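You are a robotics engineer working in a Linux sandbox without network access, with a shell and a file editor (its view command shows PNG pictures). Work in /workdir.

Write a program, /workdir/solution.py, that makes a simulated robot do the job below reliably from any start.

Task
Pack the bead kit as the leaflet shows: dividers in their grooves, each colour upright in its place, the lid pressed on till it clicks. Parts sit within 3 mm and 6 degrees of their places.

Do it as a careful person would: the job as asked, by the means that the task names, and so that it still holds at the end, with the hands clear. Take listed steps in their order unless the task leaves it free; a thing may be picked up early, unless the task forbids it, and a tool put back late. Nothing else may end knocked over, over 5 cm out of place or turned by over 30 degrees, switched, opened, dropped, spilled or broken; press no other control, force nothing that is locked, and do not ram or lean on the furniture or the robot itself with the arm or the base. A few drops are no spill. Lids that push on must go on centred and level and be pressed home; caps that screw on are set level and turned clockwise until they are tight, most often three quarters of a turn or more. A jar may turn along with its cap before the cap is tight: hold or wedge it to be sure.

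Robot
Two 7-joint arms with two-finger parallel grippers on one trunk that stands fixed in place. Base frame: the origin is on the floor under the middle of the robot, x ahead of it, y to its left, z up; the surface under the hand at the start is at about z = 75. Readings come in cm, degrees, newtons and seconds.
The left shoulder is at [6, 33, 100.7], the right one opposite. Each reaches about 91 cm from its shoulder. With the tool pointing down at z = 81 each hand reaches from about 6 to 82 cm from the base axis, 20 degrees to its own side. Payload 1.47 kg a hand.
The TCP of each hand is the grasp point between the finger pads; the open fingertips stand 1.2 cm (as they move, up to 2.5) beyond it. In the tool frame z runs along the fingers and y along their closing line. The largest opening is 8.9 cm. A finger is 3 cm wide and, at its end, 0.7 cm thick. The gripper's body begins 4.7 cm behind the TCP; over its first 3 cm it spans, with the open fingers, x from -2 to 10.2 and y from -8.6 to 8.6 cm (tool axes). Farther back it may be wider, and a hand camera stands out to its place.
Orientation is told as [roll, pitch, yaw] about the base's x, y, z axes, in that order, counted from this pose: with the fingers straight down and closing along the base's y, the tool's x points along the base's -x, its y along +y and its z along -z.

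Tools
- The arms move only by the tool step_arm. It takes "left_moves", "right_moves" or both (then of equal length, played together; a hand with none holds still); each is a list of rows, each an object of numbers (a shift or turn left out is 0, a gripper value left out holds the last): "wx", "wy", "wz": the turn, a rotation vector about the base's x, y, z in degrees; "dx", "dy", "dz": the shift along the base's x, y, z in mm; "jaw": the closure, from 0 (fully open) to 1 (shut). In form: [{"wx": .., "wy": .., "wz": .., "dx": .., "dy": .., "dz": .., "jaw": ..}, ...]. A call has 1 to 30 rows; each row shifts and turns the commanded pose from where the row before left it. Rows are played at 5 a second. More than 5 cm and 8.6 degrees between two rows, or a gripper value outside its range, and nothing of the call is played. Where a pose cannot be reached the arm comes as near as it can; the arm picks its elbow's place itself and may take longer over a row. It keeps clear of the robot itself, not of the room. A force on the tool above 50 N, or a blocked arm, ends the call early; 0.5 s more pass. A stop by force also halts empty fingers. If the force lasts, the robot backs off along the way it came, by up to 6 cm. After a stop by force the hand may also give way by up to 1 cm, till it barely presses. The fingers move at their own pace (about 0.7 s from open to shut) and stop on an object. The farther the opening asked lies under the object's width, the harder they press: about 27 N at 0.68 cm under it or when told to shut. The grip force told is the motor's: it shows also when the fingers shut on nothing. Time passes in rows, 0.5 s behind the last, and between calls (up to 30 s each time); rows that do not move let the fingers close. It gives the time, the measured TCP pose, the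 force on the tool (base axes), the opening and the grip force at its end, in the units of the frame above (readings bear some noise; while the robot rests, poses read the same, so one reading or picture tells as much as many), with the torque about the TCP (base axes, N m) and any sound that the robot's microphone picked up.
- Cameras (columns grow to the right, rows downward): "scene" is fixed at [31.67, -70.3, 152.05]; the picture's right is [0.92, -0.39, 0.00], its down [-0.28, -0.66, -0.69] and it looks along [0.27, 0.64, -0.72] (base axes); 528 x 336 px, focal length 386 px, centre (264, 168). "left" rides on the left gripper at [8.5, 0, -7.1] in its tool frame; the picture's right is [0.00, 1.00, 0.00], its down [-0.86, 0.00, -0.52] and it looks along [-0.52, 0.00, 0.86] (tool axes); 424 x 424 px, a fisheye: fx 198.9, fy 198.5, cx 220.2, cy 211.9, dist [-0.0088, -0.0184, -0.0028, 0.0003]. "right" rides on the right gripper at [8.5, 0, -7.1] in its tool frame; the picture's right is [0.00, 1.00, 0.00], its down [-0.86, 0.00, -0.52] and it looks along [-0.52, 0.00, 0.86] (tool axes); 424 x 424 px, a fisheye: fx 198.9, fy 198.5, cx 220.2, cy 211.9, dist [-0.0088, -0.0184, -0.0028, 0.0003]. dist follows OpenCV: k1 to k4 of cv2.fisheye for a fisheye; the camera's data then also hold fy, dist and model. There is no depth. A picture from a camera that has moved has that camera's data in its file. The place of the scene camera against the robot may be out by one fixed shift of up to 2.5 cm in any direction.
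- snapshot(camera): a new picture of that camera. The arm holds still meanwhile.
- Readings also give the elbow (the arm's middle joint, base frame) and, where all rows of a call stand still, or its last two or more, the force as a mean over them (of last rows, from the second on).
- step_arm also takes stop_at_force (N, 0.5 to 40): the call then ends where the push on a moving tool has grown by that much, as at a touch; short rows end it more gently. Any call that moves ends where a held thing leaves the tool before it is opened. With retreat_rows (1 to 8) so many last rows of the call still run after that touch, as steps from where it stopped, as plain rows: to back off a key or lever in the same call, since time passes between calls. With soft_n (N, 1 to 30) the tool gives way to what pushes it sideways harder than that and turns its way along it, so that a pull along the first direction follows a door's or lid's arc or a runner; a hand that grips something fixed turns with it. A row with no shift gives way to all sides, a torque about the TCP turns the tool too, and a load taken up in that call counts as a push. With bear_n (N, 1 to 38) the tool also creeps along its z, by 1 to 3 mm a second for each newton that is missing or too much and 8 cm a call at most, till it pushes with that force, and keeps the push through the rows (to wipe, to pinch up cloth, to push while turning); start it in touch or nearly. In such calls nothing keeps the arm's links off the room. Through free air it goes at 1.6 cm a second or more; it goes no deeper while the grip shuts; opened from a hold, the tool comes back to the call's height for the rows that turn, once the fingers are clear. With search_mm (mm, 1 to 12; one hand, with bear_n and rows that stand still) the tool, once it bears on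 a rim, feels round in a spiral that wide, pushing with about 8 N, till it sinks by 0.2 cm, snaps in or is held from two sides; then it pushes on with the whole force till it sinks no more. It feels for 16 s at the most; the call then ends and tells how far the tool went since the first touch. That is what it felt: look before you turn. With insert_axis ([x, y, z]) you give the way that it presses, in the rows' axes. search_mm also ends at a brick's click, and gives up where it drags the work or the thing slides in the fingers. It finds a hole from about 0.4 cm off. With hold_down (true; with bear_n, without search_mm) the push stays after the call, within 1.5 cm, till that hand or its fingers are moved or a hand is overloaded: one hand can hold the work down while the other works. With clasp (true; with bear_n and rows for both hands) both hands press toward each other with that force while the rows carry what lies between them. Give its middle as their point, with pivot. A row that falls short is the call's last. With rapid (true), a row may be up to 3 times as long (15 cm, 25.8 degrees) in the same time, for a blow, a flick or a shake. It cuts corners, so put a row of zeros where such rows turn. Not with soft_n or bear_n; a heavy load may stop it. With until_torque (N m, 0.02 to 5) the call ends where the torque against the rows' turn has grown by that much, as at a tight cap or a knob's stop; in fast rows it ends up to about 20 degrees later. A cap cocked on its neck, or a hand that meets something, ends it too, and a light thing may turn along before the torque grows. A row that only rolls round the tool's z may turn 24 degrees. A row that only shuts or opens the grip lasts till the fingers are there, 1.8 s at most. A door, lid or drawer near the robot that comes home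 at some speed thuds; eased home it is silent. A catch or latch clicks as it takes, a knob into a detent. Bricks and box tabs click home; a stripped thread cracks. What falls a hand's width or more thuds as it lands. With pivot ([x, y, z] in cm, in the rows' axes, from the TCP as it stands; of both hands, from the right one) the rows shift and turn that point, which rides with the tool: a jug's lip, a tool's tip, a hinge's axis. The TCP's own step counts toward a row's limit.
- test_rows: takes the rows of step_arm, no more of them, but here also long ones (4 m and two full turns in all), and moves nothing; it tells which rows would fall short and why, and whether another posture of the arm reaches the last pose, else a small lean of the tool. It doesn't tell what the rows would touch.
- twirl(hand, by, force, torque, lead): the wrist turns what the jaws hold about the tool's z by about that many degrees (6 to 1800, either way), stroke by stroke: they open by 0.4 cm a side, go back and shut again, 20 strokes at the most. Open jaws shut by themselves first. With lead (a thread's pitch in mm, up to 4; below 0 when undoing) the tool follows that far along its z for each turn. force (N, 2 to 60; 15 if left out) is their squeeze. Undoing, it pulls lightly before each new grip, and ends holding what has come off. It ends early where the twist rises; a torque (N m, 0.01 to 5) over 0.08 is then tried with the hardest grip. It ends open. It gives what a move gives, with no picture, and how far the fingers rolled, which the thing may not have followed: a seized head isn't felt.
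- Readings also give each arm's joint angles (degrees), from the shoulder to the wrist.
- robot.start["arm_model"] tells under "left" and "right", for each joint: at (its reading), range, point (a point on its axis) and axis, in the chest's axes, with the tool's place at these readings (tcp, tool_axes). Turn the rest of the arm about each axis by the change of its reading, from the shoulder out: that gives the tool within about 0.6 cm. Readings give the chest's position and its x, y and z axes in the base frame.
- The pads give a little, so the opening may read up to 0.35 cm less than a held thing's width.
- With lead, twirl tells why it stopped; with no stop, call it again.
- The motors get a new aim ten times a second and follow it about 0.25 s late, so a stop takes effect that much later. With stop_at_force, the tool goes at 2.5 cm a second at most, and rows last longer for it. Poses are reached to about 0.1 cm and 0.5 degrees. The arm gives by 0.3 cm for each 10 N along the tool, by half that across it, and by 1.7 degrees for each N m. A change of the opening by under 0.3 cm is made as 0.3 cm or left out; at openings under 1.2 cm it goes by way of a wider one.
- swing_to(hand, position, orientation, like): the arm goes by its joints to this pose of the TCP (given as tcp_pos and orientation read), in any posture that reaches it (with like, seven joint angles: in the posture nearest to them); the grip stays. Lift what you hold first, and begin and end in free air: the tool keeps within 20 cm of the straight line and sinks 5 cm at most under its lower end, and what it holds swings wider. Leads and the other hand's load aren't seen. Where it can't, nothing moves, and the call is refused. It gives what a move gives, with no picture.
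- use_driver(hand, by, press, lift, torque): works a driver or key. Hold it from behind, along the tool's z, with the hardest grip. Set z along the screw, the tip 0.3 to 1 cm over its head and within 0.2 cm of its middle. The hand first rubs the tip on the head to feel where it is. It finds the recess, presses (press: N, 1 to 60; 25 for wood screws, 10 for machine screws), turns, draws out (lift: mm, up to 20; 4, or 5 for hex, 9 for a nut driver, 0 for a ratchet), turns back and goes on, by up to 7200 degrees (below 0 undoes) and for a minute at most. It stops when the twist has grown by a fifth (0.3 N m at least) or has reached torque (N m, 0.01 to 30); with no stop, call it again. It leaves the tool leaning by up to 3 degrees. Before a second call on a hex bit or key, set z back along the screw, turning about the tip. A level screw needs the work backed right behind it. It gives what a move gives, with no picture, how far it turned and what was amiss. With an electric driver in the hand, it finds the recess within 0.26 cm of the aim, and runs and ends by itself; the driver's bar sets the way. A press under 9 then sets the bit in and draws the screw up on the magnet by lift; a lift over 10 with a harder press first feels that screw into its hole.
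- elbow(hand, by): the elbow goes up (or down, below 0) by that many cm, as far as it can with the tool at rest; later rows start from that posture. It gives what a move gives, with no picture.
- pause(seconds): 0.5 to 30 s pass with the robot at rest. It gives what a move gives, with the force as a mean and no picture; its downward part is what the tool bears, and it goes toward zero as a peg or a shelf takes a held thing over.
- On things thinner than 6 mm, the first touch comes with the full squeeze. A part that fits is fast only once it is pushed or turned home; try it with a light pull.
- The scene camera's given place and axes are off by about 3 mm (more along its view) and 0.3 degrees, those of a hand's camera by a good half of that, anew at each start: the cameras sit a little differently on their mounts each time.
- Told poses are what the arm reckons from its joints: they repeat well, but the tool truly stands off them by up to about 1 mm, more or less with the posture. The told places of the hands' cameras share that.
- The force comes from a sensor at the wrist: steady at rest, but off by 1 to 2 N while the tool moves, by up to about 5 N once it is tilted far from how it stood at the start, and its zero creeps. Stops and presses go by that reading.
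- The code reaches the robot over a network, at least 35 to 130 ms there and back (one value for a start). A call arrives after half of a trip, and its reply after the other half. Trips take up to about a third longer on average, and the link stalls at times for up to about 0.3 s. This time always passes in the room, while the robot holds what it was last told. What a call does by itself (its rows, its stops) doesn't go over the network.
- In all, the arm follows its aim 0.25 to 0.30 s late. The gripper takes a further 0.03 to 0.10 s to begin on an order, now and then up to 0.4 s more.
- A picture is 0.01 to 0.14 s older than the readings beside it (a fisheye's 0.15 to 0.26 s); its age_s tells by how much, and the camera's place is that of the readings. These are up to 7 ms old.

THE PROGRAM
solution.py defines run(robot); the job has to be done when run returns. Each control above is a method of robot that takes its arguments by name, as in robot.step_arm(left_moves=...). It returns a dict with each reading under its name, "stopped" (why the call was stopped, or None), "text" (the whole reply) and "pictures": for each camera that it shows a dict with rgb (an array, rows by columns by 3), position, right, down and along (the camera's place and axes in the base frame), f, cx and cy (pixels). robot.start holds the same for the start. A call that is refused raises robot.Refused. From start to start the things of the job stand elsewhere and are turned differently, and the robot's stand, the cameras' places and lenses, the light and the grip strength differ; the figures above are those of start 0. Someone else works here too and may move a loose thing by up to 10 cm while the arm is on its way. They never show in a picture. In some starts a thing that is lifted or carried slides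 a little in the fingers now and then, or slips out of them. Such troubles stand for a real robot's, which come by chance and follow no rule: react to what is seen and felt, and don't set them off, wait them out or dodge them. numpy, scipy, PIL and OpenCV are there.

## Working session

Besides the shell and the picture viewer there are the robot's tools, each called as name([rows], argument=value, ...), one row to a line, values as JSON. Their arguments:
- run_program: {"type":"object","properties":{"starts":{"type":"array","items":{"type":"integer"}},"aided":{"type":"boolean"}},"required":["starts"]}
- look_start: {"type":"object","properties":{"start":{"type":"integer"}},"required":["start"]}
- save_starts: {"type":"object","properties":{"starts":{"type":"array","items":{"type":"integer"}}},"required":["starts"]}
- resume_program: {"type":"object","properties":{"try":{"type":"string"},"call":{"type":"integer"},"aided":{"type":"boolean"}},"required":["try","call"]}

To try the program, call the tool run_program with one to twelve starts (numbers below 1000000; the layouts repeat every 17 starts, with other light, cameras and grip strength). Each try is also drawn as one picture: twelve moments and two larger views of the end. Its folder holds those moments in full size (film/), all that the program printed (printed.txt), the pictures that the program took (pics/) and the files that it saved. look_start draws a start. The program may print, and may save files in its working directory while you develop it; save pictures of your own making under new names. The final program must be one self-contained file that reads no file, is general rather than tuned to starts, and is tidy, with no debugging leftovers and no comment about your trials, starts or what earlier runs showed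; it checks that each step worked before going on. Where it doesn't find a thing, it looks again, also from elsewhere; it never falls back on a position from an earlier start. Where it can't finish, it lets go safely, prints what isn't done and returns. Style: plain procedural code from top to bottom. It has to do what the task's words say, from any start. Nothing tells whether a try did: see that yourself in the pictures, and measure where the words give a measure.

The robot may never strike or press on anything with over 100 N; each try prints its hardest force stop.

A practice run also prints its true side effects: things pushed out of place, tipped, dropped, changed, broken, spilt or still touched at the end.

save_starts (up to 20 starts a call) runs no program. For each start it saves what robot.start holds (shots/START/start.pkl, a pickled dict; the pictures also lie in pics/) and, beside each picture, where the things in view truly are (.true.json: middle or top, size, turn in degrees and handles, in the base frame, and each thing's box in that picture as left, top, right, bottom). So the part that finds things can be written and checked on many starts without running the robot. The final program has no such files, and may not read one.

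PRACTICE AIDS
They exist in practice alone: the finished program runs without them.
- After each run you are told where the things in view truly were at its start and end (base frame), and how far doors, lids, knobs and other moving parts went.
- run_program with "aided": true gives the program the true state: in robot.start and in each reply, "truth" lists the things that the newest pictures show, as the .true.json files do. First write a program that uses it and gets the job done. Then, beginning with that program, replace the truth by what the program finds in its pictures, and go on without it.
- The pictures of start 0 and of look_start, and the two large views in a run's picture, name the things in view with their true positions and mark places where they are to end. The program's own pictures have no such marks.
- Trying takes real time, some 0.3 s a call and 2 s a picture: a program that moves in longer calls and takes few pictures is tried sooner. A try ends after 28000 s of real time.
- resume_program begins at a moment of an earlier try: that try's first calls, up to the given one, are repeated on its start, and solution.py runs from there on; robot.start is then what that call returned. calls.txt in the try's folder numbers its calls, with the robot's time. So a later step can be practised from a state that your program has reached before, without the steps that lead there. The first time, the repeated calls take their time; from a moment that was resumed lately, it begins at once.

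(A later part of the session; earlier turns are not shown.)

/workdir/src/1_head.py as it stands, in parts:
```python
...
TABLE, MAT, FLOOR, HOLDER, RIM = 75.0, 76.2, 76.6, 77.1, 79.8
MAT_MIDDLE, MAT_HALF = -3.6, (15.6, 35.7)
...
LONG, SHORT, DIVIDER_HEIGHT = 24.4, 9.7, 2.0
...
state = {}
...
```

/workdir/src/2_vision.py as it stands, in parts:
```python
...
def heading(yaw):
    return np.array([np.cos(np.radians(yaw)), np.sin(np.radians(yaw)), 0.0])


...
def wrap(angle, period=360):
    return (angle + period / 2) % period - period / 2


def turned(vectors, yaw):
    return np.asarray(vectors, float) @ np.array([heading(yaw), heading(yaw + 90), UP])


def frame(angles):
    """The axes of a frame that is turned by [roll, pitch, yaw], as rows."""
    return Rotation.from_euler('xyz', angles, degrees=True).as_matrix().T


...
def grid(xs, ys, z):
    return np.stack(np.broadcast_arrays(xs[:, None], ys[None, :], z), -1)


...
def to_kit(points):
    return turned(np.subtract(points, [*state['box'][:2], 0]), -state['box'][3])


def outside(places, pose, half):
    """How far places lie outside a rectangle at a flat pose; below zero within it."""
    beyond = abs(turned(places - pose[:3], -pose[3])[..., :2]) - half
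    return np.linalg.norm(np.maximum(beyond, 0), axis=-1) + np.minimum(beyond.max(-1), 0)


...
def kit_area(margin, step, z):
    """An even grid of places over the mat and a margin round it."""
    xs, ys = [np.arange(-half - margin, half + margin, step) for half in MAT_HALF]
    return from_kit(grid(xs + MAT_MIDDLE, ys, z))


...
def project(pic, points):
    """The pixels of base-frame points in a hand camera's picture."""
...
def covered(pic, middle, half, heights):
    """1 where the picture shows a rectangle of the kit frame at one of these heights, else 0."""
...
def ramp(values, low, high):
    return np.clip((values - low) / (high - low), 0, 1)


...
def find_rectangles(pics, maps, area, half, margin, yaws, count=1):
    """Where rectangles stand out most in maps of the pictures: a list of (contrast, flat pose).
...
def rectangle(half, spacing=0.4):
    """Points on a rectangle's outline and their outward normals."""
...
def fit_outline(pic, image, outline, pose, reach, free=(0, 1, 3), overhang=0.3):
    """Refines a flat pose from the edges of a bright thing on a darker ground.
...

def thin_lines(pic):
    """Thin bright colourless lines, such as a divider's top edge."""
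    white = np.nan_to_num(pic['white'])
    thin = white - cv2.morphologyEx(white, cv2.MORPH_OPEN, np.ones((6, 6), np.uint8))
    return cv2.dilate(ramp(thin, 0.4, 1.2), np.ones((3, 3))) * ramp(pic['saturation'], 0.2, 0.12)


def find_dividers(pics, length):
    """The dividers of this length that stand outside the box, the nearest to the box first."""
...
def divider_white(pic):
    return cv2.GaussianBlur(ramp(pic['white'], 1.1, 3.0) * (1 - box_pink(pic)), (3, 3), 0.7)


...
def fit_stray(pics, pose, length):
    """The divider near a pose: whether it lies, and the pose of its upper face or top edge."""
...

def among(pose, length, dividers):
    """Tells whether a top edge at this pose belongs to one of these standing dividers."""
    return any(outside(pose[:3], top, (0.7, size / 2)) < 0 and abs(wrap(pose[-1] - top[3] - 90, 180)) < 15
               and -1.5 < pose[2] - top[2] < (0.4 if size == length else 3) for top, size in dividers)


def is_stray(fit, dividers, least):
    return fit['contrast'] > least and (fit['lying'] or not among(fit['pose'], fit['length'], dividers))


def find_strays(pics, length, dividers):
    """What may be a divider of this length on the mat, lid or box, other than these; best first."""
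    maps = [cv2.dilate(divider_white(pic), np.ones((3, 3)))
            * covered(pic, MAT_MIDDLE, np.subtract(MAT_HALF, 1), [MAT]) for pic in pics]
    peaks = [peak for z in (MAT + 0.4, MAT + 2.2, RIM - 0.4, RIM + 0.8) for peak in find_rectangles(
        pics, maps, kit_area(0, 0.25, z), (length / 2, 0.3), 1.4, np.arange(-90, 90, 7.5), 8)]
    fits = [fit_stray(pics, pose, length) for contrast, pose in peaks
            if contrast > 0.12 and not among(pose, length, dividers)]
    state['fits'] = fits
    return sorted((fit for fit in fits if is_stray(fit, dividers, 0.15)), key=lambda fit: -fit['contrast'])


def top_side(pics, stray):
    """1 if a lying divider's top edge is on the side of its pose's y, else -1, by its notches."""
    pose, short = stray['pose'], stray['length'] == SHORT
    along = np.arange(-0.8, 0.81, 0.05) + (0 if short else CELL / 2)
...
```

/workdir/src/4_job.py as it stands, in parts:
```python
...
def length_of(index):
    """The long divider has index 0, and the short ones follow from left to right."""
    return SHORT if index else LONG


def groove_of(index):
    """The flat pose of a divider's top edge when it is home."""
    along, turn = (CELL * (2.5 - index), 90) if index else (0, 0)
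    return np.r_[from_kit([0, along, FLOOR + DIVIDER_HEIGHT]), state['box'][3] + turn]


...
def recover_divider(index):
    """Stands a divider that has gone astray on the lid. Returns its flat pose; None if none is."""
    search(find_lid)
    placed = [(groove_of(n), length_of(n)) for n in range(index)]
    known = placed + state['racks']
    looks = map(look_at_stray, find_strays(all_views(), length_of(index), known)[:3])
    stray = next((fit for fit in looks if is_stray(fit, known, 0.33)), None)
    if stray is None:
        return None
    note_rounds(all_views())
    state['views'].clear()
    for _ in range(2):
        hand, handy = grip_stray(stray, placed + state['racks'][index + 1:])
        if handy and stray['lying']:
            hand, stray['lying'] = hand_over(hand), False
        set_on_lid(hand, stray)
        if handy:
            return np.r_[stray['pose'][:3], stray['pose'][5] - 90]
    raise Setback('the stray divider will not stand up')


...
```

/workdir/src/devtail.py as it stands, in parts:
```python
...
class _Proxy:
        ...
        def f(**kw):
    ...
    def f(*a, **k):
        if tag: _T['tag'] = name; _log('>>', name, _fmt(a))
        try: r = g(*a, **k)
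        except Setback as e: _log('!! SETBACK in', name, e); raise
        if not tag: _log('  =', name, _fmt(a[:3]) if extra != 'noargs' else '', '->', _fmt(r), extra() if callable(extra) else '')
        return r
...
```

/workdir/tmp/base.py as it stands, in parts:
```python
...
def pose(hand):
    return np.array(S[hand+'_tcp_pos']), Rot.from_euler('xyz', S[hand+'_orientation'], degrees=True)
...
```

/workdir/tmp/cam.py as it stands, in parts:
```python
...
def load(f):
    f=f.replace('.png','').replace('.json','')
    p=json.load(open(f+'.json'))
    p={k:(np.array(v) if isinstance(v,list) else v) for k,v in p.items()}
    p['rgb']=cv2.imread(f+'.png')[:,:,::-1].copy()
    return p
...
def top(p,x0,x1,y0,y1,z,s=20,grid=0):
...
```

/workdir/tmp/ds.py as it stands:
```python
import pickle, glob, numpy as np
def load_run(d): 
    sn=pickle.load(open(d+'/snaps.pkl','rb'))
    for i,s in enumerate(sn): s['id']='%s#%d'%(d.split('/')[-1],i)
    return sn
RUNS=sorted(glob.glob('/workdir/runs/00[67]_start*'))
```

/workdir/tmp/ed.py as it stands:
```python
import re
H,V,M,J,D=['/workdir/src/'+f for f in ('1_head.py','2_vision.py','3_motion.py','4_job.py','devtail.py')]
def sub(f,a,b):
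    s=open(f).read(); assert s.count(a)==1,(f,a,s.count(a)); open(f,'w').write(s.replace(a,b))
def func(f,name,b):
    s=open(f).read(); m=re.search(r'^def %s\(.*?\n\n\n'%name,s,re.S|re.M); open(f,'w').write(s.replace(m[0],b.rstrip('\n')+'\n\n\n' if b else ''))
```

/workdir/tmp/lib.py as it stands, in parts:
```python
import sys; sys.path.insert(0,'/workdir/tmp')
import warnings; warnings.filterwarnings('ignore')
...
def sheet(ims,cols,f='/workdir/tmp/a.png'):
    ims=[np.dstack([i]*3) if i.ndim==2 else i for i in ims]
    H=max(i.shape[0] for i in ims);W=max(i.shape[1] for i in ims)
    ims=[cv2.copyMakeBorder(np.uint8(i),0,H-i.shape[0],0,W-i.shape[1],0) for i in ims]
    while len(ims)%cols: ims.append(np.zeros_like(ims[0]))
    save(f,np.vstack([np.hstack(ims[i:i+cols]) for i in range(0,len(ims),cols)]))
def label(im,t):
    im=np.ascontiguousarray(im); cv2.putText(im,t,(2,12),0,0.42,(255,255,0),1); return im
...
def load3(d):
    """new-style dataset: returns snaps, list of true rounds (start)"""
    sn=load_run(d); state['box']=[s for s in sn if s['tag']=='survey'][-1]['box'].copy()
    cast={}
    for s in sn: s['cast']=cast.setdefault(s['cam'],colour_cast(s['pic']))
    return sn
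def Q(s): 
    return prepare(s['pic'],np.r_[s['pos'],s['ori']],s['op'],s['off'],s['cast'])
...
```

```bash
cd /workdir && python - <<'E'
import sys; sys.path.insert(0,'/workdir/tmp')
from ed import *
func(V,'thin_lines','''def thin_lines(pic):
    """Thin bright colourless lines, such as a divider's top edge."""
    white = np.nan_to_num(pic['white'])
    thin = white - cv2.morphologyEx(white, cv2.MORPH_OPEN, np.ones((6, 6), np.uint8))
    return cv2.dilate(ramp(thin, 0.4, 1.2), np.ones((3, 3))) * ramp(pic['saturation'], 0.2, 0.12)
''')
func(V,'among','''def among(pose, length, dividers):
    """Tells whether a top edge at this pose runs along one of these standing dividers."""
    line = pose[:3] + np.outer([-0.3, 0, 0.3], length * heading(pose[-1]))
    return any(outside(line, top, (0.7, size / 2)).min() < 0 and abs(wrap(pose[-1] - top[3] - 90, 180)) < 15
               and -1.5 < pose[2] - top[2] < (0.4 if size == length else 3) for top, size in dividers)
''')
func(V,'find_strays','''def find_strays(pics, length, dividers):
    """What may be a divider of this length on the mat, lid or box, other than these; best first."""
    maps = [np.maximum(divider_white(pic), thin_lines(pic))
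            * covered(pic, MAT_MIDDLE + 1.5, np.subtract(MAT_HALF, [2.5, 1]), [MAT]) for pic in pics]
    peaks = [peak for z in (MAT + 0.4, MAT + 2.2, RIM - 0.4, RIM + 0.8) for peak in find_rectangles(
        pics, maps, kit_area(0, 0.25, z), (length / 2, 0.3), 1.4, np.arange(-90, 90, 7.5), 8)]
    fits = [fit_stray(pics, pose, length) for contrast, pose in peaks
            if contrast > 0.12 and not among(pose, length, dividers)]
    strays = []
    for fit in sorted(fits, key=lambda fit: -fit['contrast']):
        if is_stray(fit, dividers, 0.1) and all(
                np.linalg.norm(fit['pose'][:3] - other['pose'][:3]) > 3 for other in strays):
            strays.append(fit)
    return strays
''')
E
cat > tmp/t59.py <<'E'
exec(open('/workdir/tmp/lib.py').read()); exec(open('/workdir/src/4_job.py').read())
from multiprocessing import Pool
C=pickle.load(open('/workdir/tmp/strays.pkl','rb'))
if len(sys.argv)>1: exec(open(sys.argv[1]).read())
def one(n):
    c=C[n]; state['box']=c['S'][-1]['box']; t=c['T']; idx=c['idx']; L=length_of(idx)
    first=[Q(s) for s in c['first']]; known=[(p,l) for l in (LONG,SHORT) for p in find_dividers(first,l)]+[(groove_of(k),length_of(k)) for k in range(idx)]
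    F=find_strays([Q(s) for s in c['S']],L,known); hit=lambda p:np.linalg.norm(p[:2]-t['centre'][:2])<2.5
    r=[i for i,f in enumerate(F) if hit(f['pose'])]; bad=[f for f in F if not hit(f['pose'])]
    s='%2d %s i%d t%3d '%(n,to_kit(t['centre']).round(0).astype(int).tolist(),idx,t['tilt'])+('r%d %.2f'%(r[0],F[r[0]]['contrast']) if r else 'MISS')
    if bad: s+=' bad %.2f %s'%(bad[0]['contrast'],to_kit(bad[0]['pose'][:3]).round(0).astype(int).tolist())
    for p,S in c['close'][:1]:
        if hit(p) and len(S)==3:
            g=fit_stray([Q(x) for x in S],F[r[0]]['pose'] if r else p,L); cen=g['pose'][:3]-frame(g['pose'][3:])[2]*(0.1 if g['lying'] else 1.0)
            s+=' close %.2f %s e%.1f'%(g['contrast'],'LS'[not g['lying']],np.linalg.norm(cen-t['centre']))
    return s
if __name__=='__main__':
    cv2.setNumThreads(1)
    with Pool(2) as P_: R=P_.map(one,range(len(C)),1)
    for a,b in zip(R[::2],R[1::2]): print(a.ljust(76),b)
E
cd tmp; time python t59.py
```

```text
 0 [2, 0, 78] i0 t  0 r0 0.25 close 0.40 S e0.4                               1 [0, 7, 79] i1 t  4 r0 0.25 bad 0.17 [3, 26, 79] close 0.57 S e0.1
 2 [-13, 7, 79] i1 t  0 r0 0.30 bad 0.15 [3, 23, 80] close 0.43 S e0.1        3 [-13, -8, 79] i1 t  0 r0 0.27 bad 0.16 [3, 30, 79] close 0.44 S e0.1
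 4 [3, 0, 77] i0 t 90 r0 0.30 close 0.37 L e0.4                               5 [3, 1, 77] i0 t 90 r0 0.32 close 0.38 L e0.4
 6 [3, 1, 77] i0 t 90 r0 0.31 close 0.40 L e0.3                               7 [2, 0, 78] i0 t  0 r0 0.28 bad 0.10 [-8, -1, 77] close 0.48 S e0.4
 8 [0, 10, 79] i1 t 90 r0 0.40 bad 0.14 [-13, -13, 78] close 0.51 L e0.2      9 [4, 10, 79] i1 t 89 r0 0.53 bad 0.26 [3, -6, 78] close 0.63 L e0.1
10 [4, 10, 79] i1 t 88 r0 0.49 bad 0.28 [2, -7, 78] close 0.58 L e0.1        11 [2, 0, 78] i0 t  0 r0 0.23 bad 0.10 [-15, -1, 80] close 0.48 S e0.4
12 [2, 14, 77] i1 t118 r0 0.39 bad 0.12 [3, 26, 79] close 0.59 L e0.1        13 [1, 15, 76] i1 t 90 r0 0.36 bad 0.13 [3, 22, 79] close 0.58 L e0.2
14 [0, 14, 76] i1 t 90 r0 0.36 bad 0.12 [1, 27, 81] close 0.57 L e0.2        15 [-1, 14, 76] i1 t 90 r0 0.39 bad 0.13 [3, 22, 79] close 0.58 L e0.1
16 [8, 0, 77] i0 t  0 r0 0.26 bad 0.18 [8, 5, 78] close 0.58 S e0.3          17 [8, 0, 77] i0 t  0 r0 0.28 bad 0.11 [-9, -1, 78] close 0.61 S e0.4
18 [-10, -5, 79] i0 t  0 r0 0.35 bad 0.18 [-10, -8, 78] close 0.48 S e0.3    19 [0, 5, 79] i1 t 66 r0 0.49 bad 0.15 [3, 30, 78] close 0.58 L e0.1
20 [2, 19, 77] i2 t  0 MISS bad 0.14 [-12, -12, 78]                          21 [0, 1, 79] i3 t 93 r0 0.61 bad 0.15 [-1, 5, 81] close 0.69 L e0.1
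22 [1, 0, 78] i3 t 79 r0 0.44 bad 0.18 [3, 30, 79] close 0.53 L e0.1         23 [1, 1, 78] i3 t 78 r0 0.42 bad 0.14 [2, 4, 81] close 0.52 L e0.2
24 [1, 1, 78] i3 t 90 r0 0.45 bad 0.14 [3, 30, 78] close 0.58 L e0.3         25 [2, 0, 78] i0 t  0 r0 0.22 bad 0.10 [-9, 1, 77] close 0.41 S e0.3
26 [-3, 6, 77] i1 t 90 r0 0.35 bad 0.17 [3, 30, 79] close 0.45 L e0.1        27 [-2, 1, 77] i1 t 90 r0 0.48 bad 0.16 [3, 30, 79] close 0.51 L e0.1
28 [3, 0, 77] i0 t 90 r0 0.29 bad 0.16 [3, 15, 78] close 0.44 L e0.1         29 [1, 0, 78] i0 t  0 r0 0.27 close 0.47 S e0.2
30 [1, 13, 78] i2 t  0 r0 0.35 bad 0.16 [3, 30, 79] close 0.66 S e0.0        31 [2, 15, 76] i1 t 90 r0 0.38 bad 0.14 [-1, 15, 82] close 0.60 L e0.1
32 [4, 0, 78] i0 t  0 r0 0.18                                                33 [6, 0, 78] i0 t  1 MISS bad 0.10 [-9, -1, 78]
34 [8, 0, 77] i0 t  0 r0 0.20 close 0.42 S e0.1                              35 [0, 8, 79] i1 t 91 r0 0.45 bad 0.27 [3, 7, 80] close 0.58 L e0.1
36 [0, 6, 79] i3 t 90 r0 0.51 bad 0.11 [-3, 7, 79] close 0.68 L e0.1         37 [-14, 8, 79] i3 t  0 r0 0.23 bad 0.10 [3, 30, 80] close 0.43 S e0.2
38 [0, 0, 79] i4 t 90 r0 0.47 bad 0.11 [-2, -4, 81] close 0.55 L e0.1        39 [3, 0, 78] i0 t  0 MISS
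40 [1, 0, 78] i0 t  0 r0 0.29 bad 0.12 [-8, 4, 77] close 0.47 S e0.2         41 [0, 3, 79] i2 t  5 r0 0.34 bad 0.15 [-12, 15, 78] close 0.54 S e0.1
42 [2, 13, 78] i3 t  0 r0 0.25 bad 0.15 [-12, 15, 77] close 0.49 S e0.1      43 [2, 13, 78] i3 t  9 r0 0.22 bad 0.15 [-12, 15, 78] close 0.40 S e0.2
44 [-2, -7, 78] i4 t112 r0 0.33 bad 0.15 [-12, 15, 78] close 0.43 L e0.2     45 [8, 0, 77] i0 t  0 r0 0.24 bad 0.11 [-8, 1, 78] close 0.56 S e0.3
46 [0, 10, 79] i1 t 31 r0 0.18 bad 0.15 [2, 30, 79]                          47 [0, 10, 79] i3 t  0 r1 0.22 bad 0.30 [-13, 8, 80]
48 [-13, 7, 79] i4 t  0 r0 0.30 bad 0.12 [-8, 8, 77] close 0.39 S e0.1       49 [0, -6, 79] i4 t 90 r0 0.37 bad 0.13 [-1, -2, 79] close 0.49 L e0.1
50 [-13, -7, 79] i4 t  0 r0 0.26 bad 0.13 [-8, 8, 77]                        51 [4, 0, 78] i0 t  0 r0 0.13
real	8m51.425s
user	17m25.813s
sys	0m3.183s
```

```bash
cd /workdir && grep -B3 "SETBACK in pick_divider" runs/036_start65/log.txt | grep -E "snap|fit_outline" | cut -c1-100; for r in runs/03[46]_*; do grep -A40 ">> set_on_lid\|>> stand_on_lid" $r/log.txt | awk '/>> pick_divider/{f=1} f&&/fit_outline/{printf "%s ",$NF; f=0}'; done; echo; cat > tmp/t60.py <<'E'
from lib import *
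import re
d='/workdir/runs/036_start65'; sn=load3(d); L=open(d+'/log.txt').read(); ims=[]
for m in re.finditer(r'>> pick_divider \(\[([^\]]*)\], (\S+),(?:.*\n)+?  snap (\d+)',L):
    p=np.array(m[1].split(),float)
    if p[2]<79: continue
    s=sn[int(m[3])]; state['box']=s['box']; pic=Q(s); pts=p[:3]+turned(grid(np.arange(-3,3,.03),np.arange(-7,7,.03),0),p[3])
    ims.append(label(cv2.remap(s['pic']['rgb'],project(pic,pts).astype(np.float32),None,cv2.INTER_CUBIC),m[3]+' q%.2f'%fit_outline(pic,pic['white'],rectangle((.1,4.85)),p,10)[1]))
sheet(ims,2)
E
cd tmp; python t60.py
```

```text
  snap 84 left
  = fit_outline  -> ([ 40.87   2.76  79.62 -90.17], 0.55) 
  snap 127 left
  = fit_outline  -> ([39.36  2.62 79.62 90.43], 0.10) 
  snap 189 left
  = fit_outline  -> ([ 41.     2.57  79.62 -90.03], 0.45) 
  snap 219 right
  = fit_outline  -> ([ 40.75 -12.24  79.62 -90.19], 0.57) 
0.89) 1.00) 0.93) 1.00) 0.83) 0.91) 0.88) 0.68) 0.89) 0.86) 0.92) 0.88) 0.93) 0.88) 1.00) 1.00) 0.84) 1.00) 0.90) 0.87) 0.55) 0.74) 0.10) 0.95) 0.45) 0.62) 0.57) 
```

View /workdir/tmp/a.png

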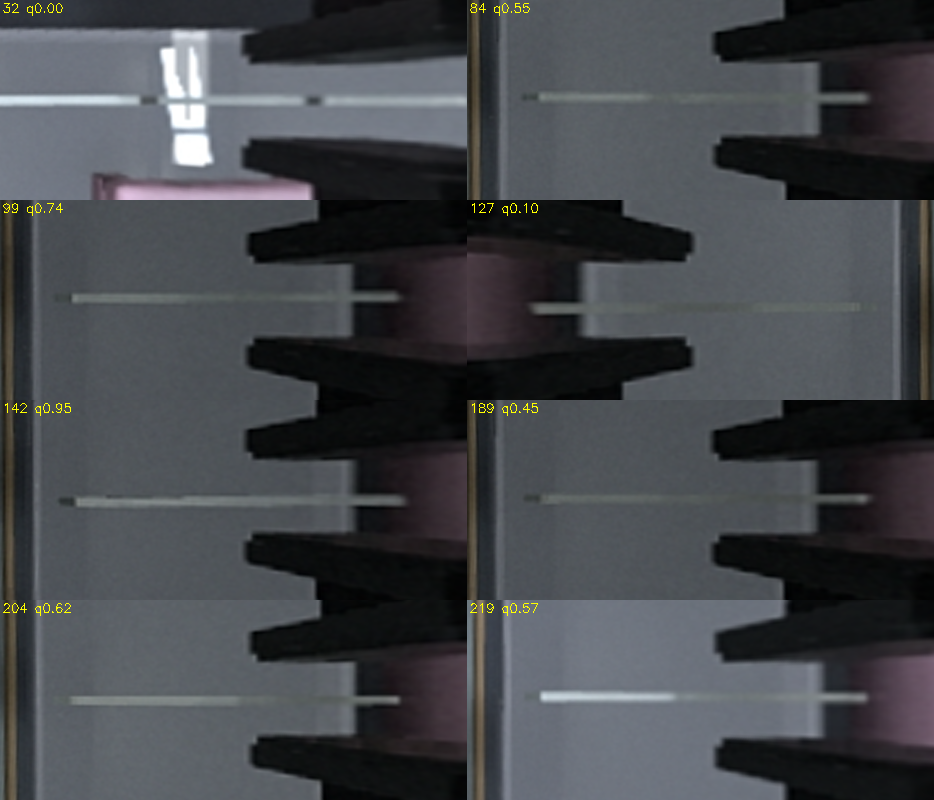

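```bash
cd /workdir; ls; wc -l src/*; cat tmp/build.sh
```

```text
__pycache__
aided.py
pics
runs
shots
solution.py
src
src_v1
src_v2
src_v3
start0
tmp
   50 src/1_head.py
  529 src/2_vision.py
  264 src/3_motion.py
  646 src/4_job.py
  102 src/devtail.py
 1591 total
#!/bin/bash
# build.sh [final | inject WHAT]
cd /workdir
cat src/[1-9]_*.py > solution.py
[ "$1" = final ] || sed "s/^_INJECT = ''/_INJECT = '$2'/" src/devtail.py >> solution.py
python -m py_compile solution.py && wc -l solution.py
```

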